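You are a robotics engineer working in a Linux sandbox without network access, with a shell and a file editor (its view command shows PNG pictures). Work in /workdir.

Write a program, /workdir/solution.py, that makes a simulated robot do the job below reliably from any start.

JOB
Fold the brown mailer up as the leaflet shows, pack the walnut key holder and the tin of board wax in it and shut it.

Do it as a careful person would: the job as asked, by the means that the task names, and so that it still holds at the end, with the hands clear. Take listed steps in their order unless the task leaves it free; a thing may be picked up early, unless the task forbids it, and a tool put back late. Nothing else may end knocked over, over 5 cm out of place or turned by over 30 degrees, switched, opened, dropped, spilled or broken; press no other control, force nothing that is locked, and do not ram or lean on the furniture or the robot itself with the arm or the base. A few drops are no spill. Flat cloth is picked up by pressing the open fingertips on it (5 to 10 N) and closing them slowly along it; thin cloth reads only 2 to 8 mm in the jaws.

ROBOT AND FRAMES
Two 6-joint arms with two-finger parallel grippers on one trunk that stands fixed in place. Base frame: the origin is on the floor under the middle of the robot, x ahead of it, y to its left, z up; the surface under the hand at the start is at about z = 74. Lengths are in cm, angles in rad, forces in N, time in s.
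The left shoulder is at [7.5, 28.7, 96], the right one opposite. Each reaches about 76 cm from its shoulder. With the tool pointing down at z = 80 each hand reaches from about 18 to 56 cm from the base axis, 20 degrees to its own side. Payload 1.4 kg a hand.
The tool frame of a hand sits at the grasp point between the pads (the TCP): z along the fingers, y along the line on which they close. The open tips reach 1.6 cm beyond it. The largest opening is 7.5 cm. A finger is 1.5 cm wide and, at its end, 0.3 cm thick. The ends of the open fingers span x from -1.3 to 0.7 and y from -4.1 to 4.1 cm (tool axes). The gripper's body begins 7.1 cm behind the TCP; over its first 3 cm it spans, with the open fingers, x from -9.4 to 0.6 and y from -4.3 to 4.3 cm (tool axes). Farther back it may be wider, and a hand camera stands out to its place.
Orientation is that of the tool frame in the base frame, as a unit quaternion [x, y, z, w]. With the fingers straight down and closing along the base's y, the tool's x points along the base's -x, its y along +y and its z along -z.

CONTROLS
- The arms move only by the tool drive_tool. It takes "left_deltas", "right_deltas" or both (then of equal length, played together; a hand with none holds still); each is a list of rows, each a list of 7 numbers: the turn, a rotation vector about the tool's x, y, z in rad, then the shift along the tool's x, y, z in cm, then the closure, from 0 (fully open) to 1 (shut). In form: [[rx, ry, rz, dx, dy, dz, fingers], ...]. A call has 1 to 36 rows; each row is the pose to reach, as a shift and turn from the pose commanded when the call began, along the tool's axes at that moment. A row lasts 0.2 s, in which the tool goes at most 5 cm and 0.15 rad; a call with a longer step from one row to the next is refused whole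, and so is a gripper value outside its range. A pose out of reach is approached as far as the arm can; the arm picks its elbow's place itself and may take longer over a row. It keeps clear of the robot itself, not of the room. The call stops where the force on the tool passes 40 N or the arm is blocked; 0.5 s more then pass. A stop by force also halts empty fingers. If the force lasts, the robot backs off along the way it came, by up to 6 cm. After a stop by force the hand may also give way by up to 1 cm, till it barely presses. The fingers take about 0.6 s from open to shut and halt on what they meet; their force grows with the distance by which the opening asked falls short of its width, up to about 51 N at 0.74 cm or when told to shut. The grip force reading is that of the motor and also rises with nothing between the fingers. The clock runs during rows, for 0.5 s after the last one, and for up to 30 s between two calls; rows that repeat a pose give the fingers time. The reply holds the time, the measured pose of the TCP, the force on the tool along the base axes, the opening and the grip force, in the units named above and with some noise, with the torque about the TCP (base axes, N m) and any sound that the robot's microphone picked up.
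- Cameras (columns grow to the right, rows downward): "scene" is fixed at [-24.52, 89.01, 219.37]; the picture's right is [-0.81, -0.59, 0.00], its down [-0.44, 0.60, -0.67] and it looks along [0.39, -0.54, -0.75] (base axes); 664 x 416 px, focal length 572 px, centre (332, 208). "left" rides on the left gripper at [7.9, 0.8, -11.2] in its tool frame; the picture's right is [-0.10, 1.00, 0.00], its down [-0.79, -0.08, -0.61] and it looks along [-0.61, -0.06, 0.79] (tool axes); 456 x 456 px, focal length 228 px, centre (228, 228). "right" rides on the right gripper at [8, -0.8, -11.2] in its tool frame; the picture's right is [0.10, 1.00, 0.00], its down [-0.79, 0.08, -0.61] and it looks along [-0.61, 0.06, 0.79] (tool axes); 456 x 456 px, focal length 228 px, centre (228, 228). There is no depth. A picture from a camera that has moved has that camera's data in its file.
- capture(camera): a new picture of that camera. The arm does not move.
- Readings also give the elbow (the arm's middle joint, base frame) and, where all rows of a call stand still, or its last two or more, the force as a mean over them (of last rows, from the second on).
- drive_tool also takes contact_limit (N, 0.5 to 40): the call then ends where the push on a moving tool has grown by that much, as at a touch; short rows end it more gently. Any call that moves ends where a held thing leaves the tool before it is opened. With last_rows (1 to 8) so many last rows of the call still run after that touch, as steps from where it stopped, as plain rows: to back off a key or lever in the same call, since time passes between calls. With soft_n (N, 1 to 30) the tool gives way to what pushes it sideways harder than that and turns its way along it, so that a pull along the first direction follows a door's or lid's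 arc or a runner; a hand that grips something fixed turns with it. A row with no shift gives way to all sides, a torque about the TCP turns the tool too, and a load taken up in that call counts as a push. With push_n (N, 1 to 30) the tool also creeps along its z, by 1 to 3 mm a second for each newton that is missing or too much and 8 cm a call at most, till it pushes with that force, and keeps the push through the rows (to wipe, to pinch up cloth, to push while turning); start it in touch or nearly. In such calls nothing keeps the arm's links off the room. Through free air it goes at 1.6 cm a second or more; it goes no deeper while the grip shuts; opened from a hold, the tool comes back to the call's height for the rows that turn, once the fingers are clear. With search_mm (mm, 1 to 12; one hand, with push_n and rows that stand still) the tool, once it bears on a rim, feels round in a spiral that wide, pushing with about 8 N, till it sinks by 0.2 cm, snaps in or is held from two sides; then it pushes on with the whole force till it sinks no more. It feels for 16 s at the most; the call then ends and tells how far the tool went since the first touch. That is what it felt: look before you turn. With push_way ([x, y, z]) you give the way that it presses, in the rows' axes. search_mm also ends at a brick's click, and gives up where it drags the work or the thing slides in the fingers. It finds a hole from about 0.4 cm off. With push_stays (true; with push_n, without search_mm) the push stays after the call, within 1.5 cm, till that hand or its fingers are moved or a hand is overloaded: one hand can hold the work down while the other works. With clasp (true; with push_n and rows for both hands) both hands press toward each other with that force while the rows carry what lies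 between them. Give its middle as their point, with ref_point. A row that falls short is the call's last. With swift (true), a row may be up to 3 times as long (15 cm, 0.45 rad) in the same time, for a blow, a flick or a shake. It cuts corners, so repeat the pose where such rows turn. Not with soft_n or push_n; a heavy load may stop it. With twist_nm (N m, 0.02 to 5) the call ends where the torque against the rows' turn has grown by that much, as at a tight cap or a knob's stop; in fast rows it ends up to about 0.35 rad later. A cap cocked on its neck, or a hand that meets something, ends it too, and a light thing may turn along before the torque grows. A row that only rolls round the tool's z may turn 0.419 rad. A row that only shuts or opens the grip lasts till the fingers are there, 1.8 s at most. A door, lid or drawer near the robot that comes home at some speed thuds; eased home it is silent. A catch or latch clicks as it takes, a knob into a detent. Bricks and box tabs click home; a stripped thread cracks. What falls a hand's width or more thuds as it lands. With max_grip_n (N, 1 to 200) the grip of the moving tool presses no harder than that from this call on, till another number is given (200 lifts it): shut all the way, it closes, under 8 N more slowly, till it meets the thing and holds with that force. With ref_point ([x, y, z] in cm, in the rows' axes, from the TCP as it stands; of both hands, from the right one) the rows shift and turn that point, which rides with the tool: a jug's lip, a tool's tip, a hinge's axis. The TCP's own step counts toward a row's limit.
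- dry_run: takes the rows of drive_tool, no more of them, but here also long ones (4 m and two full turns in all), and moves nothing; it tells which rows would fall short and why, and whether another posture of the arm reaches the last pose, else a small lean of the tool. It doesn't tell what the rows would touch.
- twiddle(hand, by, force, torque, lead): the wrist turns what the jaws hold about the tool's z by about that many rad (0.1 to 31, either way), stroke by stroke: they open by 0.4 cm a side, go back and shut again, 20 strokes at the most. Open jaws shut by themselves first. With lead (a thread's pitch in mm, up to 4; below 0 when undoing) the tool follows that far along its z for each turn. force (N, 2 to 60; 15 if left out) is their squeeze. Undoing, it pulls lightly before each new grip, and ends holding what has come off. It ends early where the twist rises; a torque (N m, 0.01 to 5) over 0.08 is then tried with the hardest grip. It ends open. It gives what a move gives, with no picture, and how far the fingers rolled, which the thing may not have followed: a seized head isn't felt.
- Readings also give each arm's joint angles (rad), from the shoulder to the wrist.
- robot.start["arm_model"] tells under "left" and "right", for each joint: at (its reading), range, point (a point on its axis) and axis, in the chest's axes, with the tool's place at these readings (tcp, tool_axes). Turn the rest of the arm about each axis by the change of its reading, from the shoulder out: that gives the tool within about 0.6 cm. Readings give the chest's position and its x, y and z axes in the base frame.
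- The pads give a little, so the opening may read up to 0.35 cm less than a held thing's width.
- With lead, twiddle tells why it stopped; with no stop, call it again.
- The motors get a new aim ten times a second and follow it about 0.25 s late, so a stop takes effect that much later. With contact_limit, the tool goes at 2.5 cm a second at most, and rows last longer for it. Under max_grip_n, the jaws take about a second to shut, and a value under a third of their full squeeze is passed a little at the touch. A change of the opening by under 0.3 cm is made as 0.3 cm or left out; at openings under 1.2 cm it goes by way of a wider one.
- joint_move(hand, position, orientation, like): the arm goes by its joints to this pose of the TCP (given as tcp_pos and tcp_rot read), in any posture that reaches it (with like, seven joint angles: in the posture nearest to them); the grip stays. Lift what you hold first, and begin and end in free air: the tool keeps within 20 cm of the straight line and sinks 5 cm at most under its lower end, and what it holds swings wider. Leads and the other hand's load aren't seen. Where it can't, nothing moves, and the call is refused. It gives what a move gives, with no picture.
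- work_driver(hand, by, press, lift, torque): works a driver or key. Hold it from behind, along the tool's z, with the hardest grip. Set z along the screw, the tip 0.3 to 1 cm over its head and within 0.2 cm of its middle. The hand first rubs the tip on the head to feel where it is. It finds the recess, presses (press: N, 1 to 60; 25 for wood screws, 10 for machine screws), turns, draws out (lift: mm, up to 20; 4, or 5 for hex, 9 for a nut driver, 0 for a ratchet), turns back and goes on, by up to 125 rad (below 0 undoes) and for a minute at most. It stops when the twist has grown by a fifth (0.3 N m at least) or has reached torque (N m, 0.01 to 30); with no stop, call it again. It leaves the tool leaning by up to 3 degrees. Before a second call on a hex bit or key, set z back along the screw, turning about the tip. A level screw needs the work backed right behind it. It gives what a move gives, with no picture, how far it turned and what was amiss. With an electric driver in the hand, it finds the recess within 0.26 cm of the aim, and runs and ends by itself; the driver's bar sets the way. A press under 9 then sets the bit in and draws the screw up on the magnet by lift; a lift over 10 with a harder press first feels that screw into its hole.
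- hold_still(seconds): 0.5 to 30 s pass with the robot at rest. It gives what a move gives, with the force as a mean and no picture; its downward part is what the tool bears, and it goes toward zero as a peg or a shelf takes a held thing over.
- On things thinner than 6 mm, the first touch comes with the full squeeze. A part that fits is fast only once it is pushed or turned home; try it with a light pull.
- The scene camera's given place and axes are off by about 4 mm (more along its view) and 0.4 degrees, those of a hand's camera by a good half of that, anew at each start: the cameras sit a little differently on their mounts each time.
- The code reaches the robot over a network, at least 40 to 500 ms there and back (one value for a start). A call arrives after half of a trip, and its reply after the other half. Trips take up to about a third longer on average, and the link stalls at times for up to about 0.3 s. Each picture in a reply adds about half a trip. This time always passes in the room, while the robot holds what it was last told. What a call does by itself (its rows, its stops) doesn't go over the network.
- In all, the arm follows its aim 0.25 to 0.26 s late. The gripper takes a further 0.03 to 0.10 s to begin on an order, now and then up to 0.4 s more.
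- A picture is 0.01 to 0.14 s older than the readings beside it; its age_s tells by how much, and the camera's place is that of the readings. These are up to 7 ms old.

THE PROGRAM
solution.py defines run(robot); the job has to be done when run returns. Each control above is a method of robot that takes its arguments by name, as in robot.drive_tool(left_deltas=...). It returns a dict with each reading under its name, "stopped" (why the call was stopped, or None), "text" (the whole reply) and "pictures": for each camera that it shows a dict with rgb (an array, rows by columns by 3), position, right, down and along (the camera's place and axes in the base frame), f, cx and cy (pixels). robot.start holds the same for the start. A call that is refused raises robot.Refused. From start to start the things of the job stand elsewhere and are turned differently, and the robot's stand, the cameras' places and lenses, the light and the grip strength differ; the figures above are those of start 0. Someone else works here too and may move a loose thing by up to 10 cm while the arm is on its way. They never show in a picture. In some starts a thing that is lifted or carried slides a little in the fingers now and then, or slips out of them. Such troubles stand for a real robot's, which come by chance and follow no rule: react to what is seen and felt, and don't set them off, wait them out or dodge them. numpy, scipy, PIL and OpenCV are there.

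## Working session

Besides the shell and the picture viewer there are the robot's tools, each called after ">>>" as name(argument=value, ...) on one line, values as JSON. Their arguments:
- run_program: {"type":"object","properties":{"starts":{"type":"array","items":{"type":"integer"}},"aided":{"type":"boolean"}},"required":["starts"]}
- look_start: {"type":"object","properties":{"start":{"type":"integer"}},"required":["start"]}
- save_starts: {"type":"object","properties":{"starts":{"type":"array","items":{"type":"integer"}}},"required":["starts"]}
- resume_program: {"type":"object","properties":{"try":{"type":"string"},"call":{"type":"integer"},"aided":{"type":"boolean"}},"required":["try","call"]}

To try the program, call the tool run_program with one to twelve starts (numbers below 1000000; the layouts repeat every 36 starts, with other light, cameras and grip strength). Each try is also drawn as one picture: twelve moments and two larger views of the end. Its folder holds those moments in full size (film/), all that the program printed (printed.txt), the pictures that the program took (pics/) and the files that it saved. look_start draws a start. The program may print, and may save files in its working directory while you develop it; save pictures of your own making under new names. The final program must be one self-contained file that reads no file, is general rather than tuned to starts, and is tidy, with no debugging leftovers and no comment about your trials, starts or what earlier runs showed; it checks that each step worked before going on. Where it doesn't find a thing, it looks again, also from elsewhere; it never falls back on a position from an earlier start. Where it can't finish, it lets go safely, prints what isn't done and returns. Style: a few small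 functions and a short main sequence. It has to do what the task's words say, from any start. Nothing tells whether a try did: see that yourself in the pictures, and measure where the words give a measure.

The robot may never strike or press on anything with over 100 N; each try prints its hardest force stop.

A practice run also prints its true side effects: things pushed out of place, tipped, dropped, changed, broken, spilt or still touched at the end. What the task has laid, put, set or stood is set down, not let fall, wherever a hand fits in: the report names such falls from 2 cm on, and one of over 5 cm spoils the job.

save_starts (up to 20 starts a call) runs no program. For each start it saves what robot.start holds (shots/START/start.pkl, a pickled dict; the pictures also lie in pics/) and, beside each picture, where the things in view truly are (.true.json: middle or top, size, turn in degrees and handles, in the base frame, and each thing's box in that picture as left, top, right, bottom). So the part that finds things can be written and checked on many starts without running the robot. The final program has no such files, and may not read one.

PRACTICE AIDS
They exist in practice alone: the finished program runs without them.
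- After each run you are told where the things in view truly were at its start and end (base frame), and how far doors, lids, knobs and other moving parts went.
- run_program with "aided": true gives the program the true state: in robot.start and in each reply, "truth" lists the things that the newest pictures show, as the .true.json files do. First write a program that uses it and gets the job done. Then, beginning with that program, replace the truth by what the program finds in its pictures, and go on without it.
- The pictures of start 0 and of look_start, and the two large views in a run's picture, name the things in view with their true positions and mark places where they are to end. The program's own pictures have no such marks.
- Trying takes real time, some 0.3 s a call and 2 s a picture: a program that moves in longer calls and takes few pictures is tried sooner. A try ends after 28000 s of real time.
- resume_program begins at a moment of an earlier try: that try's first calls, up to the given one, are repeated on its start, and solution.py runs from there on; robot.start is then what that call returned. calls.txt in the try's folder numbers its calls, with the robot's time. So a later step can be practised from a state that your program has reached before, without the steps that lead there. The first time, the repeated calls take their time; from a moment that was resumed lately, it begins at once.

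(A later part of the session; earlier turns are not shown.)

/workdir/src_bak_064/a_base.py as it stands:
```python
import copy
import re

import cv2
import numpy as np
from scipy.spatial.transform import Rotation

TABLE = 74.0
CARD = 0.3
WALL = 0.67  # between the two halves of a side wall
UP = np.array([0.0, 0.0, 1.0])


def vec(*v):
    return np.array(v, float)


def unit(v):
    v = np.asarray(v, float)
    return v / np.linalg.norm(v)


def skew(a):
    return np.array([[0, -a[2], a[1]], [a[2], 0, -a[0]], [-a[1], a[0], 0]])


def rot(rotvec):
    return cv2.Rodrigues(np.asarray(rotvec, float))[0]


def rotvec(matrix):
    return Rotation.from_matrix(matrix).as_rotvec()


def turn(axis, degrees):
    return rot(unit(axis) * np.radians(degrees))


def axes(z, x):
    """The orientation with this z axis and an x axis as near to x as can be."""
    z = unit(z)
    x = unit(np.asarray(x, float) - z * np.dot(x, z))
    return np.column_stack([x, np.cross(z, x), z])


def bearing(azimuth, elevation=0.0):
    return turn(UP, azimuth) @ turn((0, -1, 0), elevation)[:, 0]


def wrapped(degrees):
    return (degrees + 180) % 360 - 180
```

```bash
cd /workdir && cat src/a_base.py src/d_arm.py src/e_cell.py
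```

```text
import copy
import re
from collections import Counter
from contextlib import suppress
from itertools import product

import cv2
import numpy as np
from scipy.spatial.transform import Rotation

TABLE = 74.0
CARD = 0.3
WALL = 0.67  # between the two halves of a side wall
MIDDLE = 6.0  # the y at which both hands work well over the box
UP = np.array([0.0, 0.0, 1.0])


def vec(*v):
    return np.array(v, float)


def unit(v):
    v = np.asarray(v, float)
    return v / np.linalg.norm(v)


def skew(a):
    return np.array([[0, -a[2], a[1]], [a[2], 0, -a[0]], [-a[1], a[0], 0]])


def rot(rotvec):
    return cv2.Rodrigues(np.asarray(rotvec, float))[0]


def rotvec(matrix):
    return Rotation.from_matrix(matrix).as_rotvec()


def turn(axis, degrees):
    return rot(unit(axis) * np.radians(degrees))


def axes(z, x):
    """The orientation with this z axis and an x axis as near to x as can be."""
    z = unit(z)
    x = unit(np.asarray(x, float) - z * np.dot(x, z))
    return np.column_stack([x, np.cross(z, x), z])


def bearing(azimuth, elevation=0.0):
    return turn(UP, azimuth) @ turn((0, -1, 0), elevation)[:, 0]


def wrapped(degrees):
    return (degrees + 180) % 360 - 180


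JOINTS = [0, 1, 3, 4, 5, 6]
STIFFNESS = vec(8000, 8000, 8000, 1000, 1000, 1000)  # N cm per rad, of the motors
GIVE = vec(0.1, 0.06, 0.06, 0.1, 0.1, 0.1)  # how much more each joint yields than its motor reads
LAG = vec(0.0045, 0.015, 0.009, 0.009, 0.01, 0.008)  # rad by which friction holds each joint back
MOST_BEYOND = 11  # cm that a command may lie beyond the tool, before the robot takes the arm for blocked
TIP = vec(0, 0, 1.6)
HAND_CORNERS = vec((8.8, 0, -12), (0, 4.5, -5), (0, -4.5, -5), (-9, 4.5, -6), (-9, -4.5, -6), (-4, 0, -16))
TRUNK = 16.4, 86.7  # x and z of the upper front edge of the plate that bears the arms


class Stuck(Exception):
    """A step can't be done."""


class Hand:
    """One arm: its kinematics, what is known of their errors, and the pose it is aimed at."""

    def __init__(self, start, name):
        model, chest = start['arm_model'][name], vec(*start['chest position'])
        self.name, self.side = name, 1 if name == 'right' else -1
        self.zero, self.limits = np.array(model['at'])[JOINTS], np.array(model['range'])[JOINTS]
        self.pivots, self.hinges = np.array(model['point'])[JOINTS] + chest, np.array([unit(model['axis'][j]) for j in JOINTS])
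        self.home = model['tcp'] + chest, Rotation.from_matrix(np.array(model['tool_axes']).T).as_matrix()
        self.errors = np.zeros(18)  # joint offsets; shift and turn of the camera on its mount; and of the arm's base
        self.errors[16] = -0.014
        self.read(start)
        eye, camera = camera_pose(start['pictures'][name])
        self.mount = self.read_pose[1].T @ (eye - self.read_pose[0]), self.read_pose[1].T @ camera
        self.sent, self.sent_joints, self.play, self.trim = self.read_pose, self.joints, np.zeros(6), np.zeros(6)
        self.aim, self.point, self.push, self.gap = self.true_joints(self.joints), TIP, np.zeros(3), 7.5
        self.adrift = False  # whether the robot may have another aim than was sent
        self.hold = None  # the panel in its fingers, and where and how they lie on it
        self.load = None  # or the item

    def read(self, reply):
        self.read_pose = vec(*reply[self.name + '_tcp_pos']), Rotation.from_quat(reply[self.name + '_tcp_rot']).as_matrix()
        self.joints = self.solve(*self.read_pose, np.array(reply[self.name + '_joint angles'])[JOINTS])[0]
        self.width = reply[self.name + '_grip_width']

    def chain(self, joints):
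        """The tool's place and axes, and each joint's place and axis."""
        spin, shift, pivots, hinges = np.eye(3), np.zeros(3), [], []
        for hinge, pivot, angle in zip(self.hinges, self.pivots, joints - self.zero):
            pivots.append(spin @ pivot + shift)
            hinges.append(spin @ hinge)
            bend = rot(hinge * angle)
            spin, shift = spin @ bend, shift + spin @ (pivot - bend @ pivot)
        return spin @ self.home[0] + shift, spin @ self.home[1], np.array(pivots), np.array(hinges)

    def jacobian(self, joints, point=np.zeros(3)):
        place, tool, pivots, hinges = self.chain(joints)
        return np.vstack([np.cross(hinges, place + tool @ point - pivots).T, hinges.T])

    def solve(self, place, tool, joints, margin=-1.0):
        """Joint angles for a tool pose, near the given ones, and by how much it is missed (cm, rad).

        Where a joint would come within the margin of its end, the fingertips keep their place and the tool leans."""
        low, high = self.limits[:, 0] + margin, self.limits[:, 1] - margin
        for _ in range(30):
            at, facing, pivots, hinges = self.chain(joints)
            tip, free = at + facing @ TIP, np.ones(6)
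            error, slope = np.r_[place + tool @ TIP - tip, cv2.Rodrigues(tool @ facing.T)[0].ravel()], np.vstack([np.cross(hinges, tip - pivots).T, hinges.T])
            for _ in range(2):
                weighted = (slope * free).T * vec(1, 1, 1, 16, 16, 16)
                step = np.linalg.solve(weighted @ (slope * free) + 0.02 * np.eye(6), weighted @ error)
                free = free * ~(((joints <= low) & (step < 0)) | ((joints >= high) & (step > 0)))
            joints = np.clip(joints + step * 0.3 / max(0.3, np.abs(step).max()), low, high)
            if np.abs(step).max() < 1e-4:
                break
        return joints, np.linalg.norm(error.reshape(2, 3), axis=1)

    def droop(self, joints):
        """By how much the arm's weight bends its joints beyond the readings."""
        place, tool, pivots, hinges = self.chain(joints)
        weights = [(2, pivots[1:3].mean(0), 13), (3, pivots[2:4].mean(0), 10), (4, pivots[3:5].mean(0), 4.5), (6, place + tool @ vec(-4, 0, -10), 10)]
        torque = sum(-weight * np.cross(hinges, middle - pivots)[:, 2] * (np.arange(6) < count) for count, middle, weight in weights)
        return GIVE * torque / STIFFNESS

    def true_joints(self, joints):
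        return joints + self.errors[:6] + self.droop(joints)

    def placed(self, joints):
        """The tool's true pose at these true joint angles."""
        (place, tool), base = self.chain(joints)[:2], rot(self.errors[15:])
        return self.pivots[1] + self.errors[12:15] + base @ (place - self.pivots[1]), base @ tool

    def reach(self, place, tool, joints):
        """The true joint angles for a true pose of the tool, and whether the arm gets there or nearly."""
        base = rot(-self.errors[15:])
        joints, miss = self.solve(self.pivots[1] + base @ (place - self.errors[12:15] - self.pivots[1]), base @ tool, joints, 0.07)
        return joints, bool(np.all(miss < (0.5, 0.3)))

    def posture(self, at, tool, point=TIP):
        """The joint angles that bring a point of the tool to a pose, or None where there are none."""
        found = [self.reach(at - tool @ vec(*point), tool, vec(0.5, 0.8, 1.2, 0.8, 1.57, roll)) for roll in (0.0, 1.5, -1.5)]
        return min((joints for joints, reached in found if reached), key=lambda joints: np.abs(self.placed(joints)[1] - tool).sum(), default=None)

    def fits(self, at, tool, slack):
        """Whether the fingertips get to a pose, leaning by no more than the slack, with the hand clear of the trunk."""
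        joints = self.posture(at, tool)
        if joints is None or joints[2] < 0.3:
            return False
        place, facing = self.placed(joints)
        x, _, z = (place + HAND_CORNERS @ facing.T).T
        return np.linalg.norm(rotvec(facing @ tool.T)) < slack and np.hypot((x - TRUNK[0]).clip(0), (z - TRUNK[1]).clip(0)).min() > 3.2

    def actual(self, joints):
        """The true joint angles at these readings, under the present command."""
        return self.true_joints(joints) - GIVE * (self.sent_joints - joints)

    def pose(self, point=None):
        """Where a point of the tool truly is, and the tool's axes."""
        place, tool = self.placed(self.actual(self.joints))
        return place + tool @ (self.point if point is None else point), tool

    def aimed(self, point=None):
        place, tool = self.placed(self.aim)
        return place + tool @ (self.point if point is None else point), tool

    def force(self):
        """The force with which the tool's point presses, judged by how far the joints lag."""
        slope = self.jacobian(self.joints, self.point)[:3].T / (LAG * STIFFNESS)[:, None]
        return np.linalg.lstsq(slope, (self.sent_joints - self.trim - self.joints) / LAG, rcond=None)[0]

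    def camera(self, joints):
        """The camera's true pose at these readings, and how it changes with the errors."""
        joints, offset = self.actual(joints), self.mount[0] + self.errors[6:9]
        place, tool = self.placed(joints)
        eye, by_base = place + tool @ offset, np.eye(6)
        by_base[:3, 3:] = skew(self.pivots[1] - eye)
        return eye, tool @ rot(self.errors[9:12]) @ self.mount[1], np.hstack([self.jacobian(joints, offset), np.kron(np.eye(2), tool), by_base])

    def command(self, joints, push):
        """The joint angles to ask for, so that the arm truly gets to these and presses with this force."""
        self.play = np.clip(self.play + (joints - self.aim) / 0.002, -1, 1)
        self.aim, self.push = joints, push
        beyond = self.jacobian(joints, self.point)[:3].T @ push / STIFFNESS
        beyond *= MOST_BEYOND / max(MOST_BEYOND, np.linalg.norm(self.jacobian(joints)[:3] @ beyond))
        return 2 * joints - self.true_joints(joints) + (beyond + 0.8 * LAG * self.play) * (1 + GIVE) + self.trim

    def plan(self, steps, speed):
        """Rows of (joint angles, gap) through the steps: dicts with any of at, tool, point, gap, push, rows, joints."""
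        rows = []
        for step in steps:
            self.point, self.gap = vec(*step.get('point', self.point)), step.get('gap', self.gap)
            (place, tool), joints, push = self.aimed(), self.aim, self.push
            if 'joints' in step:
                way = [joints + (step['joints'] - joints) * k for k in shares(np.abs(step['joints'] - joints).max() / 0.04 / speed)]
            else:
                shift, spin = step.get('at', place) - place, rotvec(step.get('tool', tool) @ tool.T)
                way = []
                for k in shares(max(np.linalg.norm(shift) / speed, np.linalg.norm(spin) * 25 / speed, step.get('rows', 1))):
                    facing = rot(spin * k) @ tool
                    joints, reached = self.reach(place + shift * k - facing @ self.point, facing, joints)
                    if not reached:
                        raise Stuck(f'the {self.name} hand does not reach {np.round(place + shift * k, 1)} {joints}')
                    way.append(joints)
            more = vec(*step.get('push', (0, 0, 0))) - push
            rows += [(self.command(q, push + more * k), self.gap) for q, k in zip(way, shares(len(way)))]
        return self.spaced(rows)

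    def spaced(self, rows):
        """The rows, with more put between those that are too far apart."""
        spaced, last = [], self.sent_joints
        for joints, gap in rows:
            change = self.jacobian((joints + last) / 2) @ (joints - last)
            parts = shares(max(np.linalg.norm(change[:3]) / 4.4, np.linalg.norm(change[3:]) / 0.13))
            spaced += [(last + (joints - last) * k, gap) for k in parts]
            last = joints
        return spaced

    def deltas(self, rows):
        place, tool = self.sent
        poses = [self.chain(joints)[:2] for joints, _ in rows]
        self.sent, self.sent_joints = poses[-1], rows[-1][0]
        return [np.r_[rotvec(tool.T @ facing), tool.T @ (at - place), np.clip(1 - gap / 7.5, 0, 1)].tolist() for (at, facing), (_, gap) in zip(poses, rows)]

    def resumed(self, rows):
        """The rows that are left, to go on with them from where the arm was stopped."""
        rows = rows or [(self.sent_joints, self.gap)]
        self.sent, self.sent_joints, self.adrift = self.read_pose, self.joints, True
        return self.spaced(rows)

    def halted(self, joints):
        """Note that a move has ended early, with about these joint angles asked for."""
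        self.sent, self.sent_joints, self.adrift = self.chain(joints)[:2], joints, True
        self.aim, self.push = self.true_joints(self.joints), np.zeros(3)


def shares(count):
    count = max(1, int(np.ceil(count)))
    return np.arange(1, count + 1) / count


STATE = {'mailer': slice(0, 22), 'left': slice(22, 40), 'right': slice(40, 58), 'scene': slice(58, 64)}
ARM_DOUBT = [0.012, 0.012, 0.012, 0.025, 0.025, 0.06] + [0.25] * 3 + [0.003] * 3 + [0.7, 0.4, 0.2, 0.002, 0.006, 0.002]
PICTURE_DOUBT = vec(0.06, 0.06, 0.06, 0.003, 0.003, 0.003)


class Cell:
    """The robot, and what its pictures have told of the mailer and of its own errors."""

    def __init__(self, robot):
        self.robot = robot
        self.hands = {name: Hand(robot.start, name) for name in ('left', 'right')}
        self.left, self.right = self.hands.values()
        self.scene_errors, self.mailer, self.table = np.zeros(6), Mailer(0, 0, 0), None
        self.wares = dict(zip(self.hands.values(), wares()))
        self.bench = vec(42, 8)  # where the mailer is worked on
        self.clicked = False
        self.fast = []  # the creases that the locked side walls hold square
        self.keeps = 0.68  # the share of a hard bend that the creases keep
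        self.doubt = np.diag(np.r_[np.full(22, 1e-4), ARM_DOUBT, ARM_DOUBT, [0.5] * 3, [0.007] * 3] ** 2)

    def other(self, hand):
        return self.left if hand is self.right else self.right

    def benched(self, yaw, ahead=0.0, y=None):
        """The mailer laid at the working place, or farther ahead, or at another y."""
        return self.mailer.laid(self.bench[0] + ahead, self.bench[1] if y is None else y, yaw)

    def move(self, steps, speed=3.0, **options):
        """Take each hand of the dict through its steps, all at the same time."""
        plans = {hand: hand.plan(way, speed) for hand, way in steps.items()}
        plans = {hand: rows + rows[-1:] * 2 for hand, rows in plans.items()}
        while plans:
            count = min(max(map(len, plans.values())), 36)
            deltas = {hand.name + '_deltas': hand.deltas((rows + rows[-1:] * count)[:count]) for hand, rows in plans.items()}
            reply = self.robot.drive_tool(**deltas, **options)
            for hand in self.hands.values():
                hand.read(reply)
            self.clicked |= 'click' in str(reply.get('heard'))
            let_slip = re.search(r'row (\d+) \((\w+) hand\): the held thing left', reply['stopped'] or '')
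            fell_short = re.search(r'\w+ hand out of reach.*?row (\d+).*', reply['text'])
            if let_slip and not self.hands[let_slip[2]].hold:
                plans = {hand: hand.resumed(plans.get(hand, [])[int(let_slip[1]):]) for hand in self.hands.values()}
            elif reply['stopped']:
                for hand in self.hands.values():
                    hand.halted(hand.joints)
                raise Stuck(reply['stopped'])
            elif fell_short:
                for hand, rows in plans.items():
                    hand.halted(rows[:int(fell_short[1])][-1][0])
                raise Stuck(fell_short[0])
            else:
                plans = {hand: rows[count:] for hand, rows in plans.items() if rows[count:]}

    def anchor(self, hand):
        """Send a free hand's aim anew, in absolute terms."""
        place, tool = hand.sent
        reply = self.robot.joint_move(hand=hand.name, position=place.tolist(), orientation=Rotation.from_matrix(tool).as_quat().tolist(),
                                      like=np.insert(hand.sent_joints, 2, 0).tolist())
        hand.read(reply)
        hand.adrift = False

    def settle(self, hand, rounds=2, near=0.08):
        """Make up for what friction and weight leave between a free hand and its aim."""
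        for _ in range(rounds):
            miss = hand.aim - hand.actual(hand.joints)
            if np.linalg.norm(hand.jacobian(hand.aim, hand.point)[:3] @ miss) < near:
                break
            hand.trim = hand.trim + miss
            self.move({hand: [{}]})

    def unsure(self, place=0.0, yaw=0.0, lift=0.0, creases={}, hung={}):
        """Admit that the mailer may have moved, its creases have bent, or its floor has swung about them (cm, degrees)."""
        spread = np.zeros(len(self.doubt))
        spread[:6] = place, place, lift, lift / 8, lift / 8, np.radians(yaw)
        for name, degrees in creases.items():
            spread[5 + NAMES.index(name)] = np.radians(degrees)
        self.doubt += np.diag(spread ** 2)
        for name, degrees in hung.items():
            (point, axis), way = self.mailer.hinge(name), np.zeros(len(self.doubt))
            way[:6], way[5 + NAMES.index(name)] = np.r_[np.cross(axis, point - self.mailer.place), -axis], 1
            self.doubt += np.outer(way, way) * np.radians(degrees) ** 2

    def fasten(self, *creases):
        for name in creases:
            self.mailer, index = self.mailer.bent(name, 90), 5 + NAMES.index(name)
            self.doubt[index] = self.doubt[:, index] = 1e-8 * (np.arange(len(self.doubt)) == index)
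        self.fast += creases

    def picture(self, camera):
        """A new view, with a function that gives its camera's true pose by what is known of the errors."""
        view = View(self.robot.capture(camera=camera)['pictures'][camera])
        eye, facing = view.eye, view.axes
        if camera == 'scene':
            view.locate = lambda: (eye + self.scene_errors[:3], rot(self.scene_errors[3:]) @ facing, np.eye(6))
        else:
            hand = self.hands[camera]
            tool = facing @ hand.mount[1].T
            joints = hand.solve(eye - tool @ hand.mount[0], tool, hand.joints)[0]
            view.locate = lambda: hand.camera(joints)
        view.camera, (view.eye, view.axes, _) = camera, view.locate()
        return view

    def correct(self, step):
        self.mailer.shift(step[STATE['mailer']])
        self.scene_errors += step[STATE['scene']]
        for name, hand in self.hands.items():
            hand.errors = hand.errors + step[STATE[name]]

    def fit(self, views, rounds=(30, 20, 12, 8, 5, 3, 2, 2)):
        """Correct the mailer and the cameras, within their doubts, till its outline lies on the views' edges."""
        size = len(self.doubt)
        doubt = np.diag(np.r_[np.zeros(size), np.tile(PICTURE_DOUBT ** 2, len(views))])
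        doubt[:size, :size] = self.doubt
        prior, moved = np.linalg.inv(doubt), np.zeros(len(doubt))
        for limit in rounds:
            slopes, offsets = [np.zeros((0, len(doubt)))], [[]]
            for view, own in zip(views, np.arange(size, len(doubt)).reshape(-1, 6)):
                eye, facing, by_errors = view.locate()
                view.eye, view.axes = eye + moved[own[:3]], rot(moved[own[3:]]) @ facing
                points, pixels, normals, panels, behind = self.mailer.edges(view)
                if len(points):
                    rows = np.zeros((len(points), len(doubt)))
                    rows[:, STATE['mailer']], rows[:, own] = self.mailer.slopes(view, points, normals, panels)
                    rows[:, STATE[view.camera]] = rows[:, own] @ by_errors
                    spread = np.clip(1.5 * np.sqrt(np.sum(rows @ doubt * rows, 1)), 2, limit)
                    offset, found = best_offsets(edge_scores(view, pixels, normals, behind, 2 * limit), spread)
                    slopes.append(rows[found])
                    offsets.append(offset[found])
            slopes, offsets, step = np.vstack(slopes), np.concatenate(offsets), np.zeros(len(doubt))
            for scale in np.geomspace(limit, max(limit / 6, 0.6), 6):
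                weighted = slopes.T * (0.15 / scale ** 2 / (1 + ((offsets - slopes @ step) / scale) ** 2) ** 2)
                step = np.linalg.solve(weighted @ slopes + prior, weighted @ offsets - prior @ moved)
            self.correct(step)
            moved += step
        self.doubt = np.linalg.inv(weighted @ slopes + prior)[:size, :size]
        return np.sum(np.abs(offsets - slopes @ step) < 1.2)

    def find_fingertips(self, view):
        """Learn how a hand's camera sits on its mount from where it shows the open fingertips."""
        hand = self.hands[view.camera]
        for side in (1, -1):
            sight = vec(0.52, side * (hand.width / 2 + 0.23), 1.57) - hand.mount[0] - hand.errors[6:9]
            facing = rot(hand.errors[9:12]) @ hand.mount[1]
            x, y, depth = sight @ facing
            guess = view.centre + view.focal * vec(x, y) / depth
            seen = fingertip_pixel(view, guess)
            grad, slope = view.focal / depth * vec((1, 0, -x / depth), (0, 1, -y / depth)) @ facing.T, np.zeros((2, len(self.doubt)))
            slope[:, STATE[hand.name]][:, 6:12] = np.hstack([-grad, grad @ skew(sight)])
            sureness = np.linalg.inv(slope @ self.doubt @ slope.T + 0.6 * np.eye(2))
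            if seen is not None and (seen - guess) @ sureness @ (seen - guess) < 12:
                gain = self.doubt @ slope.T @ sureness
                self.correct(gain @ (seen - guess))
                self.doubt -= gain @ slope @ self.doubt

    def scan(self, views, span, expected, creases, hung):
        """Set each very doubtful crease to the angle that the views bear out best; the largest change."""
        before = self.mailer.angles
        for change, doubts in ((Mailer.hung, hung), (Mailer.bent, creases)):
            for name in [name for name in doubts if doubts[name] > 6]:
                angles = np.r_[self.mailer[name], expected[name] + np.arange(-2.5 * doubts[name], 2.5 * doubts[name] + 1, 3)]
                guesses = [change(self.mailer, name, angle) for angle in angles]
                self.mailer = guesses[np.argmax([sum(guess.support(view, span) for view in views) for guess in guesses] - 1.5 * ((angles - expected[name]) / doubts[name]) ** 2)]
        return np.abs(self.mailer.angles - before).max()

    def match(self, views, place, yaw, lift, creases, hung):
        """Fit the mailer to the views; how well it then agrees with them."""
        expected, doubt = self.mailer.moved(), self.doubt
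        creases = {name: degrees for name, degrees in creases.items() if name not in self.fast}
        for again in range(3):
            if self.scan(views, 2 if again else 5, expected, creases, hung) < 4 and again:
                break
            self.doubt = doubt.copy()
            self.unsure(place, yaw, lift, *({name: min(degrees, 6) for name, degrees in doubts.items()} for doubts in (creases, hung)))
            self.fit(views)
        agreed, denied = self.verdict = sum(map(self.mailer.agreement, views))
        return agreed / (agreed + denied + 8)

    def belief(self):
        return self.mailer.moved(), self.doubt.copy(), self.scene_errors.copy(), self.left.errors, self.right.errors

    def believe(self, belief):
        self.mailer, self.doubt, self.scene_errors, self.left.errors, self.right.errors = copy.deepcopy(belief)

    def best_match(self, views, guesses, *doubts):
        """Fit the mailer from one guess after the other, till it agrees well with the views."""
        expected, tried = self.belief(), []
        for guess in guesses:
            self.believe(expected)
            self.mailer = guess(self.mailer)
            tried.append((self.match(views, *doubts), self.belief()))
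            if tried[-1][0] > 0.72:
                return
        share, best = max(tried, key=lambda one: one[0])
        self.believe(best if share > 0.5 else expected)
        if share <= 0.5:
            raise Stuck('the mailer is not to be seen where it should be')

    def search(self, views):
        """Find the mailer anywhere on the table, however it is turned."""
        guesses = [lambda mailer, some=some: mailer.laid(42, 6, 0).sought(some, 26, 180, 2).sought(some, 2, 6, 1) for some in [views] + [[view] for view in views]]
        self.best_match(views, guesses, 2.5, 5, 0.05, {}, {})

    def look(self, place=0.5, yaw=1.5, lift=0.05, creases={}, hung={}):
        """Find the mailer in new pictures: near where it should be, else farther off, with the scene camera too."""
        views, expected = [self.picture(camera) for camera in self.hands], self.belief()
        if self.match(views, place, yaw, lift, creases, hung) <= 0.72:
            views.append(self.picture('scene'))
            self.believe(expected)
            guesses = [lambda mailer, far=far: mailer.sought(views, *far, 1) for far in ((0, 0), (4, 18), (12, 45))]
            self.best_match(views, guesses, 1, 3, max(lift, 0.3), {**dict.fromkeys(NAMES[1:], 3), **creases}, hung)
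        if np.linalg.norm(self.mailer.place - expected[0].place) > 2.5 + 2 * place and not any(hand.hold for hand in self.hands.values()):
            raise Stuck('the mailer has moved')
        return views
```

```bash
cd /workdir && cat src/f_moves.py && sed -n 1,150p src/g_fold.py
```

```text
FOLD_GIVES = 17  # degrees that a crease bends without keeping any of it
FOLD_SPRING = 0.0175  # N cm per degree, for each cm of a crease


def rest_angle(cell, bent):
    return cell.keeps * (bent - FOLD_GIVES)


def bend_for(cell, rest):
    return FOLD_GIVES + rest / cell.keeps


def sweep(first, last, step=10):
    return first + (last - first) * shares(abs(last - first) / step)


def face_grip(panel, side, u, v, heading, camera):
    """A hold on a panel by its faces, given as for the right side of the flat mailer.

    The fingertips lie at u, v and point along the heading; the camera stands at +90 or -90 degrees to it."""
    mirror = vec(side, 1, 1)
    return panel, vec(u, v, 0) * mirror, axes(bearing(heading) * mirror, bearing(heading + camera) * mirror)


def hold_pose(mailer, hold):
    spin, shift = mailer.frame(hold[0])
    return dict(at=spin @ hold[1] + shift, tool=spin @ hold[2], point=TIP)


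def backed(pose, distance):
    return dict(pose, at=pose['at'] - distance * pose['tool'][:, 2])


def swing(hand, pose, gap):
    """A step by the joints to a pose."""
    joints = hand.posture(pose['at'], pose['tool'], pose.get('point', TIP))
    if joints is None:
        raise Stuck(f'the {hand.name} hand does not reach {np.round(pose["at"], 1)}')
    return dict(joints=joints, point=pose.get('point', TIP), gap=gap)


def lookout(hand, target, azimuth=105, elevation=38, distance=42):
    """A step to a pose at the hand's own side from which its camera sees the target clear of the fingers."""
    azimuth *= -hand.side
    tool = axes(-bearing(azimuth, elevation + 15), bearing(azimuth))
    return swing(hand, dict(at=target + distance * bearing(azimuth, elevation), tool=tool, point=hand.mount[0]), 7.5)


def stand_by(cell, *hands):
    cell.move({hand: [lookout(hand, cell.mailer.at(0, 0, 3))] for hand in hands})


def shut(cell, hand, panel, **doubts):
    """Close the fingers on a panel and note how they hold it."""
    cell.move({hand: [dict(gap=0, point=TIP, rows=4)]}, max_grip_n=200)
    if hand.width < 0.12:
        raise Stuck(f'the {hand.name} hand missed the {panel}')
    cell.look(**{'creases': {panel: 5}, **doubts})
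    note_hold(cell, hand, panel)


def note_hold(cell, hand, panel):
    (spin, shift), (at, tool) = cell.mailer.frame(panel), hand.pose(TIP)
    spot, facing = spin.T @ (at - shift) * (1, 1, 0) + WALL / 2 * (panel[0] == 'outer') * UP, spin.T @ tool * vec(1, 1, 0)[:, None]
    hand.hold = panel, spot, axes(facing[:, 2], facing[:, 0])


def fork(cell, hand, hold, gap=3.5, run_up=5.0):
    """Bring the open fingers round a panel."""
    pose = hold_pose(cell.mailer, hold)
    cell.move({hand: [swing(hand, dict(pose, at=backed(pose, run_up + 1)['at'] + 3 * UP), gap), backed(pose, run_up)]}, max_grip_n=200)
    cell.look(creases={hold[0]: 2})
    cell.move({hand: [hold_pose(cell.mailer, hold)]}, 1.5)
    cell.settle(hand, 1, 0.2)


def take(cell, hand, hold):
    fork(cell, hand, hold)
    shut(cell, hand, hold[0])


def carry(cell, states, press=0.0, spot=None):
    """Move what the hands hold as it moves through these states, pressing down at the fingers or at a spot of the floor."""

    def step(hand, state):
        pose = hold_pose(state, hand.hold)
        at = state.at(*spot, 0) if spot else pose['at']
        return dict(pose, at=at, point=TIP + (at - pose['at']) @ pose['tool'], push=-press * UP)

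    cell.move({hand: [step(hand, state) for state in states] for hand in cell.hands.values() if hand.hold}, 2.0)
    cell.mailer = states[-1].moved()


def let_go(cell, hand, gap=3.5, back=7.0):
    at, tool = hand.pose(TIP)
    hand.hold = None
    cell.move({hand: [dict(at=at, tool=tool, point=TIP, rows=2), dict(gap=gap, rows=3), dict(at=at - back * tool[:, 2])]}, 2.0)
    hand.trim = np.zeros(6)


def between(first, last):
    """States of the mailer that lead from one to another."""
    spin, bend = rotvec(last.axes @ first.axes.T), last.angles - first.angles
    states = []
    for k in shares(max(np.linalg.norm(spin) / 0.15, np.abs(bend).max() / 10)):
        states.append(first.moved((last.place - first.place) * k, rot(spin * k)))
        states[-1].angles = first.angles + bend * k
    return states


def set_down(cell, goal):
    """Carry the mailer, just off the table, to a place on it."""
    lifted = cell.mailer.moved(1.5 * UP)
    carry(cell, [lifted] + between(lifted, goal.moved(1.5 * UP)) + [goal])


def slanted(mailer, side, azimuth, lean, roll=0):
    """A tool that leans from the vertical toward the azimuth (as for the right side), its camera on that side too."""
    mirror = vec(side, 1, 1)
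    return mailer.axes @ axes(-bearing(azimuth, 90 - lean) * mirror, bearing(azimuth, -lean) * mirror) @ turn(UP, side * roll)


def behind_panel(cell, state, panel, spot, tool, length, rest):
    """The step that sets the shut fingertips on a panel's outer face and bears its crease's spring."""
    normal, (point, axis) = state.frame(panel)[0][:, 2], state.hinge(panel)
    touch = state.on(panel, *spot, 0)
    force = length * FOLD_SPRING * max(state[panel] - max(rest, rest_angle(cell, state[panel])), 0) / np.linalg.norm(np.cross(axis, touch - point))
    return dict(at=touch - normal * (CARD / 2 + np.abs(normal @ tool) @ (0.6, 0.3, 0)), tool=tool, point=TIP, push=force * normal)


def approach(cell, hand, pose, gap, distance=8, aside=0):
    """Swing to a place back from a pose, and go in along the fingers."""
    far = backed(pose, distance)
    cell.move({hand: [swing(hand, dict(far, at=far['at'] + cell.mailer.way(2 * hand.side, -aside, 1)), gap), far, backed(pose, 2)]}, max_grip_n=200)


def press_home(cell, hand, step, way, most=22):
    """Press harder till the fingertips have come as far along the way as the step asks."""
    for _ in range(3):
        miss = step['at'] - hand.pose()[0]
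        if miss @ way < 0.25 or np.linalg.norm(hand.push) > most:
            break
        cell.move({hand: [dict(push=hand.push + 3.5 * miss * min(1, 2 / np.linalg.norm(miss)), rows=2)]})


def push_over(cell, hand, panel, length, way, goal, limit=165, others={}):
    """Bend a crease with the shut fingertips, so far that it comes to rest near the goal.

    The way gives, for some angles of the crease, the spot to push on and the tool's slant, as for the right side."""
    most = min(bend_for(cell, goal), limit)
    for _ in range(4):
        start, rest = cell.mailer, cell.mailer[panel]

        def step(angle):
            u, v, *slant = [np.interp(angle, list(way), part) for part in zip(*way.values())]
            return behind_panel(cell, start.bent(panel, angle), panel, (hand.side * u, v), slanted(start, hand.side, *slant), length, rest)

        if rest > goal - 7:
            return
        sprung = max(rest, rest_angle(cell, most))
        approach(cell, hand, step(rest - 26), 0, aside=8 * (PANELS[panel][1][1] >= 0 and PANELS[panel][0] != 'front'))
        there, back = [step(a) for a in sweep(rest - 36, most)], [step(a) for a in sweep(most, sprung - 15, 20)]
        cell.move({hand: there}, 1.5)
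        press_home(cell, hand, there[-1], start.bent(panel, most).frame(panel)[0][:, 2])
        cell.move({hand: back + [backed(back[-1], 7)]}, 1.5)
        cell.mailer = start.bent(panel, (rest + 2 * sprung) / 3)
        cell.look(0.3, 1.5, creases={PANELS[panel][0]: 7, panel: max((sprung - rest) / 3, 7), **others})
        cell.note('rest')
        most = min(most + np.clip((goal - cell.mailer[panel]) / cell.keeps, 0, 15), limit + 12)
    if cell.mailer[panel] < goal - 12:
        raise Stuck(f'the {panel} does not stay bent')
def tipped(mailer, degrees):
    """The mailer with its floor raised about the front crease."""
    return mailer.moved(spin=turn(mailer.way(1, 0, 0), degrees), about=mailer.at(0, -5.9, 0))


def leaning(hand, spot):
    """A tool that points down at the spot, leaning toward its shoulder, with the camera on that side."""
    home = (hand.pivots[1] - spot) * (1, 1, 0)
    return axes(-UP - np.tan(np.radians(np.interp(np.linalg.norm(home), (26, 36, 42, 56), (8, 23, 23, 37)))) * unit(home), home)


def slide_blank(cell, goal):
    """Press both hands on the flat blank and slide it a stroke nearer to the goal."""
    mailer, middle = cell.mailer, vec(0, 5, 0.15)
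    shift, spin = 1.15 * (goal.at(*middle) - mailer.at(*middle)), np.clip(1.5 * wrapped(goal.yaw - mailer.yaw), -60, 60)  # the fingertips slip
    across, press = bearing(90 - spin / 2), -6 * UP
    spots = {hand: mailer.at(*middle) - 10.5 * hand.side * across for hand in cell.hands.values()}
    cell.move({hand: [swing(hand, dict(at=spot + 7 * UP, tool=leaning(hand, spot)), 0), dict(at=spot + 1.5 * UP)] for hand, spot in spots.items()})
    cell.move({hand: [dict(at=spot, rows=3), dict(push=press, rows=2)] for hand, spot in spots.items()})
    states = [mailer.moved(shift * min(2 * k, 1), turn(UP, spin * k ** 2), mailer.at(*middle)) for k in np.linspace(0, 1, 13)]
    ways = {hand: [state.at(*mailer.axes.T @ (spot - mailer.place)) for state in states] for hand, spot in spots.items()}
    cell.move({hand: [dict(at=spot, tool=leaning(hand, spot), push=press + 4 * unit(spot - last + 0.001), rows=2) for last, spot in zip(way, way[1:])]
               for hand, way in ways.items()}, 5)
    cell.move({hand: [dict(at=hand.pose()[0], rows=2), dict(at=hand.pose()[0] + 7 * UP, gap=7.5)] for hand in spots})
    cell.mailer = mailer.moved(0.8 * shift, turn(UP, 0.6 * spin), mailer.at(*middle))
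    cell.look(2, 8)


def pinch_up_front(cell):
    """Press one finger on the front crease, pinch the wall's edge with the other and roll the wall off the table."""
    hand, mailer = cell.left, cell.mailer
    tool, crease = axes(mailer.way(0, 0.035, -1), mailer.way(-1, 0, 0)), mailer.way(-1, 0, 0)
    inner, press = np.sign(tool[:, 1] @ mailer.way(0, 1, 0)), -24 * UP
    cell.move({hand: [dict(at=mailer.at(-4, -5.7, 3), tool=tool, point=(0, inner * 3.5, 1.6), gap=7, rows=5)]}, max_grip_n=200)
    cell.look()
    cell.move({hand: [dict(at=mailer.at(-4, -5.7, 0.6))]}, 1)
    cell.settle(hand)
    cell.move({hand: [dict(at=mailer.at(-4, -5.7, 0.15)), dict(point=(0, inner * 2, 1.6), push=press, rows=5)]}, 0.5)
    cell.move({hand: [dict(gap=0, at=hand.aimed()[0] + mailer.way(0, 0.25, 0), push=press, rows=2)]}, max_grip_n=16)
    cell.move({hand: [dict(point=(0, inner * (hand.width / 2 + 0.1), 1.6), push=press, rows=3), dict(tool=turn(crease, 6) @ tool, push=press)]}, 1)
    cell.move({hand: [dict(tool=turn(crease, 32) @ tool, push=press)]}, 1, max_grip_n=10)
    cell.move({hand: [dict(gap=7.5, rows=4), dict(at=hand.aimed()[0] + mailer.way(0, -3, 5))]}, max_grip_n=200)
    hand.trim = np.zeros(6)
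    cell.mailer = mailer.bent('front', 10)
    cell.look(0.7, 2, creases={'front': 6})


def pin(cell, hand, u, v, azimuth, lean, gap):
    """Press both open fingertips on the floor, the hand leaning to its own side."""
    pose, force = dict(at=cell.mailer.at(u, v, 0.15), tool=slanted(cell.mailer, hand.side, azimuth, lean), point=(0.6, 0, 1.6)), 18
    cell.move({hand: [swing(hand, backed(pose, 11), gap), backed(pose, 1.5)]})
    cell.move({hand: [pose, dict(push=-force * UP, rows=5)]}, 0.7)


def unpin(cell, hand):
    at, tool = hand.aimed()
    cell.move({hand: [dict(rows=4), dict(at=at - 9 * tool[:, 2])]})


def scoop_front(cell):
    """Slide one finger under the edge of the front wall, raise the wall on it and close on it."""
    hand, mailer = cell.left, cell.mailer
    tool = hold_pose(mailer.bent('front', 58), face_grip('front', -1, 0, 0, 118, -90))['tool']

    def under(angle, depth):
        """The lower finger lies this deep under the wall's edge."""
        wall = mailer.bent('front', angle)
        lift = wall.frame('front')[0] @ vec(0, 4, (11 + 0.35 * angle) / 6)
        return dict(at=wall.on('front', -3.5, -12.2, -0.15) + depth * mailer.bent('front', 58).frame('front')[0][:, 1], push=lift)

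    lower = -np.sign(tool[2, 1])
    before = dict(at=under(mailer['front'], 0)['at'] + mailer.way(0, -1.4, 0.4), tool=tool, point=(0.6, lower * 2, 1.6))
    cell.move({hand: [swing(hand, backed(before, 4), 4), before]})
    pin(cell, cell.right, 7, 0, -50, 38, 4.5)
    cell.look(creases={'front': 2})
    mailer, rest = cell.mailer, cell.mailer['front']
    depth = min((6.3 * np.sin(np.radians(rest)) - 0.16) / np.sin(np.radians(58)), 2.6)
    start = under(rest, depth)['at']
    cell.move({hand: [dict(at=start + mailer.way(0, -1.5, 0.15))]}, 1)
    cell.settle(hand)
    cell.move({hand: [dict(at=start + mailer.way(0, -1, 0)), dict(at=start + mailer.way(0, 0.4, 0))]}, 0.4)
    cell.note('under', hand)
    cell.move({hand: [under(a, np.interp(a, (10, 40, 58), (depth, depth + 0.3, 2.9))) for a in sweep(rest, 58, 5)]}, 0.7)
    cell.mailer = mailer.bent('front', 55)
    cell.look(creases={'front': 8})
    cell.note('raised', hand)
    cell.move({hand: [dict(gap=0, point=(0.6, lower * 0.15, 1.6), push=hand.push, rows=5)]})
    shut(cell, hand, 'front')


def crease_front(cell):
    """Bend the held front wall far over, so that it stays up, and learn how much of a bend the card keeps."""
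    hand, flat = cell.left, cell.mailer.laid()
    carry(cell, [flat.bent('front', a) for a in sweep(flat['front'], 145)], 7)
    cell.mailer = flat.bent('front', 138)
    cell.look(1, 3, 0.3, {'front': 6})
    bent, flat = cell.mailer['front'], cell.mailer.laid()
    cell.note('bent', hand)
    carry(cell, [flat.bent('front', a) for a in sweep(bent, rest_angle(cell, bent))])
    set_down(cell, cell.benched(-55, 3, cell.bench[1] - 2))
    let_go(cell, hand)
    stand_by(cell, hand)
    cell.look(1, 3, 0.1, {'front': 9})
    cell.keeps = np.clip(cell.mailer['front'] / (bent - FOLD_GIVES), 0.56, 0.78)


def fold_front(cell, hand):
    """Slide the blank to the working place, get hold of its front wall and crease that."""
    goal = cell.benched(-55, 4)
    for _ in range(16):
        if np.linalg.norm(cell.mailer.place - goal.place) < 2.5 and abs(wrapped(cell.mailer.yaw - goal.yaw)) < 7:
            break
        slide_blank(cell, goal)
        cell.note('slid')
    else:
        raise Stuck('the blank does not slide')
    cell.move({cell.right: [lookout(cell.right, cell.mailer.place, elevation=34, distance=52)]})
    for _ in range(4):
        if cell.mailer['front'] < 8:
            pinch_up_front(cell)
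            cell.note('pinch')
    if cell.mailer['front'] < 8:
        raise Stuck('the front wall stays flat')
    scoop_front(cell)
    unpin(cell, cell.right)
    stand_by(cell, cell.right)
    set_down(cell, cell.benched(-55, 4))
    cell.look(1, 3, 0.1, {'front': 4})
    note_hold(cell, hand, 'front')
    crease_front(cell)


def pitch(mailer):
    return np.degrees(np.arcsin(mailer.axes[2, 1]))


def take_back_ear(cell):
    """Hold the blank off the table by its front wall, and grip its left back ear."""
    ear, flat = ('back ear', -1), cell.mailer.laid()
    aloft = tipped(cell.benched(-48, 3, min(cell.bench[1] + 2, 14)).bent('front', flat['front'] - 40), 10).moved(4 * UP)
    carry(cell, [flat.moved(2 * UP)] + between(flat.moved(2 * UP), aloft))
    for _ in range(3):
        cell.look(0.5, 2, 0.5, {'back': 2}, {'front': 10})
        cell.note('lifted', cell.right)
        if abs(pitch(cell.mailer) - 11) < 4:
            break
        carry(cell, [tipped(cell.mailer, 11 - pitch(cell.mailer))])
    _, spot, facing = face_grip(ear, -1, 12.8, 9.3, -143, 90)
    fork(cell, cell.left, (ear, spot - 0.9 * UP, turn((0, 1, 0), 25) @ facing), 4.5)
    cell.note('forked', cell.left)
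```

```bash
cd /workdir && sed -n 150,365p src/g_fold.py
```

```text
    cell.note('forked', cell.left)
    cell.mailer = cell.mailer.bent(ear, 25).hung('front', cell.mailer['front'] + 8)
    shut(cell, cell.left, ear, lift=0.3, creases={ear: 6, 'back': 4}, hung={'front': 7})
    cell.note('ear', cell.left)
    carry(cell, between(cell.mailer, tipped(cell.mailer.laid().bent('back', 0).bent('front', 65), 22)))
    let_go(cell, cell.right, back=4.5)
    stand_by(cell, cell.right)
    cell.mailer = cell.mailer.bent('front', flat['front'] - 15)
    cell.look(1, 3, 0.7, {'front': 6, 'back': 4, ear: 5})


def crease_back(cell, most):
    hand, ear, start = cell.left, ('back ear', -1), cell.mailer.laid()

    def state(angle):
        swung = start.moved(spin=turn(UP, np.interp(angle, (40, 130), (0, -74 - start.yaw))), about=start.at(-9.8, -5.9, 0))
        return tipped(swung, np.interp(angle, (0, 50, 90, 130), (22, 8, 5, 0))).bent('back', angle).bent(ear, np.interp(angle, (0, 40, 100, 160), (25, 20, 0, -33)))

    for part in ((0, 70), (70, most)):
        carry(cell, [state(a) for a in sweep(*part)], 5)
        cell.look(1, 3, 0.7, {'back': 7, 'lid': 2, ear: 6})
        cell.note('back', hand)
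    bent, flat = cell.mailer['back'], cell.mailer.laid()
    carry(cell, between(flat, tipped(cell.benched(-86), 2).bent('back', rest_angle(cell, bent)).bent(ear, -10)))
    let_go(cell, hand)
    stand_by(cell, hand)
    cell.look(1, 3, 0.2, {'back': 7, 'lid': 3, ear: 7, ('back ear', 1): 7, ('wing', -1): 5})


def fold_back(cell, hand):
    take(cell, cell.right, face_grip('front', 1, 3, -9.5, 122, -90))
    take_back_ear(cell)
    crease_back(cell, min(bend_for(cell, 89), 163))


def stand_front(cell, hand):
    bring(cell, hand, cell.benched(-86))
    pin(cell, cell.left, -6.5, 1.2, -4, 40, 0)
    push_over(cell, hand, 'front', 19, {0: (6, -10.5, -50, 24, -60)}, 91, others={('front ear', side): 18 for side in (1, -1)})


def turn_ears_in(cell, hand):
    hold_front(cell, cell.other(hand))
    bear_down(cell, cell.benched(-105 if hand is cell.right else -90))
    push_over(cell, hand, ('back ear', hand.side), 6, {0: (13.4, 8.9, 0, 55, 90), 60: (13.4, 8.4, 0, 55, 90), 100: (13.4, 7.9, -40, 55, 90), 140: (13.4, 7.4, -40, 55, 90)}, 79)
    if hand is cell.right:
        stand_by(cell, hand)
        bear_down(cell, cell.benched(-90))
    push_over(cell, hand, ('front ear', hand.side), 6, {0: (13.8, -8.6, -22, 45, 0), 90: (13.8, -8.2, -22, 45, 0), 148: (13.8, -7.8, 0, 45, 0)}, 79)


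def hold_front(cell, hand, heading=128):
    take(cell, hand, face_grip('front', hand.side, 5.5 - (heading - 128) / 9, -9.7, heading, -90))


def bear_down(cell, goal):
    """Slide the mailer to a place by its front wall, and press it on the table there."""
    carry(cell, between(cell.mailer, goal.bent('front', 88)), 1)
    carry(cell, [cell.mailer], 8)
    cell.look(1, 3, 0.1, {'front': 4})


def bring(cell, hand, goal, within=3.5):
    """Slide the mailer to a place, unless it lies near it already."""
    if np.linalg.norm(cell.mailer.place - goal.place) > within or abs(wrapped(cell.mailer.yaw - goal.yaw)) > 3 * within:
        hold_front(cell, hand)
        bear_down(cell, goal)
        let_go(cell, hand)
        stand_by(cell, hand)


def rolled(mailer, side, outer, over):
    """With a side wall raised by one angle and its inner half bent over by another."""
    return mailer.bent(('outer', side), outer).bent(('top', side), over / 2).bent(('inner', side), over / 2)


def round_wall(state, side, pitch=None, gap=0.0, depth=4.2, height=None, lean=25, v=-1):
    """The step that sets the upper finger on a side's inner wall; the other is a gap below it, or on the outer wall."""
    upper = state.on(('inner', side), side * (16.8 + depth), v, -CARD / 2)
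    if height:
        across = upper - state.on(('outer', side), side * (9.82 + height), v, -CARD / 2)
        gap, across = np.linalg.norm(across), unit(across)
    else:
        across = state.way(-side * np.sin(np.radians(pitch)), 0, np.cos(np.radians(pitch)))
    back = state.way(0, 1, 0)
    tool = axes(side * np.cross(across, back) + np.tan(np.radians(lean)) * back, -back)
    return dict(at=upper - across * max(gap / 2, 0.3), tool=tool, point=TIP, gap=gap)


def hold_back_ear(cell, hand):
    """Grip a back ear and press it on the floor, which stands the back wall upright."""
    take(cell, hand, face_grip(('back ear', hand.side), hand.side, 12.4, 8.7, -137, 90))
    carry(cell, between(cell.mailer, cell.mailer.laid().bent('back', 90).bent(('back ear', hand.side), 88)), 3)
    carry(cell, [cell.mailer.bent('back', 92)], 8)
    cell.look(0.5, 2, 0.1, {'front': 4, 'back': 5})


def hold_side(cell, hand):
    """Grip a finished side wall from above."""
    panel, spot, facing = face_grip(('outer', hand.side), hand.side, 13, -1, 155, 90)
    take(cell, hand, (panel, spot + WALL / 2 * UP, facing))
    carry(cell, between(cell.mailer, cell.benched(-90)), 1)
    cell.look(0.5, 2, 0.1, {'back': 4})


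def raise_side(cell, hand):
    """Tilt the mailer by the other hand, and bring the shut fingers under the side wall."""
    side, flat = hand.side, cell.mailer.laid()
    tilted = flat.moved(spin=turn(flat.way(0, -side, 0), 10), about=flat.at(-9.8 * side, 0, 0)).bent(('outer', -side), flat['outer', -side] + 10 * (flat['outer', -side] < 45))
    under = dict(round_wall(flat, side, 28), at=flat.at(21 * side, -1, 1.6))
    cell.move({hand: [swing(hand, backed(dict(under, at=under['at'] + 1.5 * UP), 9), 0)]})
    carry(cell, between(flat, tilted), 4)
    cell.mailer = tilted.bent(('outer', side), flat['outer', side] - 4)
    cell.look(0.5, 1.5, 0.5, {('outer', side): 3, ('outer', -side): 3, 'back': 3})
    cell.note('tilted')
    cell.move({hand: [dict(under, at=under['at'] + flat.way(4 * side, 0, 0.5)), under, round_wall(rolled(flat, side, 20, 10), side, 28)]}, 1.5)
    carry(cell, between(cell.mailer.bent(('outer', side), 0), flat), 8)
    cell.mailer = rolled(flat, side, 20, 12)
    cell.look(0.5, 1.5, 0.1, {('outer', side): 8, ('top', side): 4, ('inner', side): 4, 'back': 3})
    cell.note('raised', hand)


def stand_side(cell, hand):
    """Swing a side wall up, opening the fingers on the way so that the lower one comes behind its outer half."""
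    side, flat = hand.side, cell.mailer.laid()
    sprung = flat['outer', side] > 35
    steps = [dict(round_wall(rolled(flat, side, a, 0.4 * a), side, 27, np.interp(a, (35, 65), (0, 7.3)), 4.2 if sprung else np.interp(a, (20, 50), (4.2, 2.4))), rows=2)
             for a in sweep(55 if sprung else 20, 80)]
    if sprung:
        steps[0]['at'] -= UP
        approach(cell, hand, steps[0], 7.3, 6)
    cell.move({hand: steps}, 1.5)
    cell.see('stood', hand, ('left', 'right'))
    cell.mailer = rolled(flat, side, 80, 44)


def roll_side(cell, hand):
    """Roll a side wall's inner half over between the fingers, pressing its top flat on the way."""
    side, flat = hand.side, cell.mailer.laid()

    def step(angle):
        depth, height = np.interp(angle, (55, 90, 150), (3.7, 3.9, 4.8)), np.interp(angle, (55, 90, 150), (2.2, 2, 1.6))
        return dict(round_wall(rolled(flat, side, 90, angle), side, depth=depth, height=height), push=-np.interp(angle, (40, 90), (0, 4)) * UP, rows=2)

    on_top = round_wall(rolled(flat, side, 90, 170).bent(('inner', side), 40), side, depth=2.3, height=2.2)
    cell.move({hand: [step(a) for a in sweep(45, 95)] + [dict(on_top, push=-force * UP, rows=5) for force in (4, 14)] + [step(a) for a in sweep(120, 150)]}, 1.5)
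    cell.see('rolled', hand)


def squeeze_side(cell, hand):
    """Squeeze a rolled wall's halves together, and draw the inner one down till its tabs are in their slots."""
    side, flat = hand.side, cell.mailer.laid()

    def astride(gap, tilt=0):
        return dict(round_wall(flat, side, 89 + tilt), at=flat.at((10.05 - max(gap, 1) / 2 + tilt / 14) * side, -1, 2), gap=gap, rows=4)

    cell.clicked = False
    cell.move({hand: [astride(3), astride(0)]}, 1.5)
    cell.see('shut', hand)
    cell.move({hand: [dict(rows=4), dict(push=-19 * UP, rows=5), dict(push=-19 * UP, rows=3)]}, 1.5, max_grip_n=3)
    cell.see('pressed', hand)
    cell.move({hand: [dict(rows=4)]}, max_grip_n=200)
    if not cell.clicked:
        cell.move({hand: [dict(gap=1.4, rows=3), astride(1.4)] + [dict(astride(1.4, tilt), push=-5 * UP) for tilt in (4, 7, 10, 12)]}, 1.5)
        cell.see('tilted', hand)
    cell.mailer = rolled(cell.mailer, side, 90, 180)
    note_lock(cell, hand)
    let_go(cell, hand, 4, 9)
    cell.look(0.5, 1.5, 0.1, {('outer', side): 35})
    cell.note('squeezed', hand)
    if cell.mailer['outer', side] < 75:
        cell.mailer = cell.mailer.bent(('top', side), 38).bent(('inner', side), 65)
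        raise Stuck('the side wall has sprung back')


def seat_side(cell, hand):
    """Press on the top of a rolled wall till its tabs have clicked home."""
    for v, most in ((-0.5, 22), (1.5, 28), (-1, 28)):
        pose = dict(round_wall(cell.mailer.laid(), hand.side, 36), at=cell.mailer.laid().at(8 * hand.side, v, 6.3))
        cell.move({hand: [dict(at=hand.aimed()[0] + 3 * UP, gap=0), swing(hand, dict(pose, at=pose['at'] + 5 * UP), 0), dict(pose, at=pose['at'] + 2 * UP)]})
        cell.move({hand: [dict(pose, push=-force * UP, rows=4) for force in (4, 12, most, most)]}, 1)
        cell.move({hand: [dict(rows=3), dict(at=pose['at'] + 6 * UP)]})
        note_lock(cell, hand)
        if locked(cell, hand):
            return
    raise Stuck('the tabs do not click home')


def note_lock(cell, hand):
    if cell.clicked:
        cell.fasten(*[(name, hand.side) for name in ('outer', 'top', 'inner', 'front ear', 'back ear')])


def locked(cell, hand):
    return ('outer', hand.side) in cell.fast


def fold_side(cell, hand):
    """Fold and lock a side wall. Till the first is locked, the other hand has to hold the back wall up."""
    holder = cell.other(hand)
    first = not locked(cell, holder)
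    bring(cell, holder, cell.benched(-90))
    (hold_back_ear if first else hold_side)(cell, holder)
    if cell.mailer['outer', hand.side] <= 35:
        raise_side(cell, hand)
    if first:  # an upright back wall would jam the rising side wall with its ear, and then rub on its end
        carry(cell, between(cell.mailer, cell.mailer.bent('back', 80)), 5, (0, 5.9))
    stand_side(cell, hand)
    carry(cell, [cell.mailer.bent('back', 87) if first else cell.mailer], 6, first and (0, 5.9))
    roll_side(cell, hand)
    squeeze_side(cell, hand)
    if not first and cell.bench[1] > MIDDLE + 4:
        stand_by(cell, hand)
        carry(cell, between(cell.mailer, cell.benched(-90, y=MIDDLE)), 1)
        cell.look(1, 3)
    seat_side(cell, hand)
```

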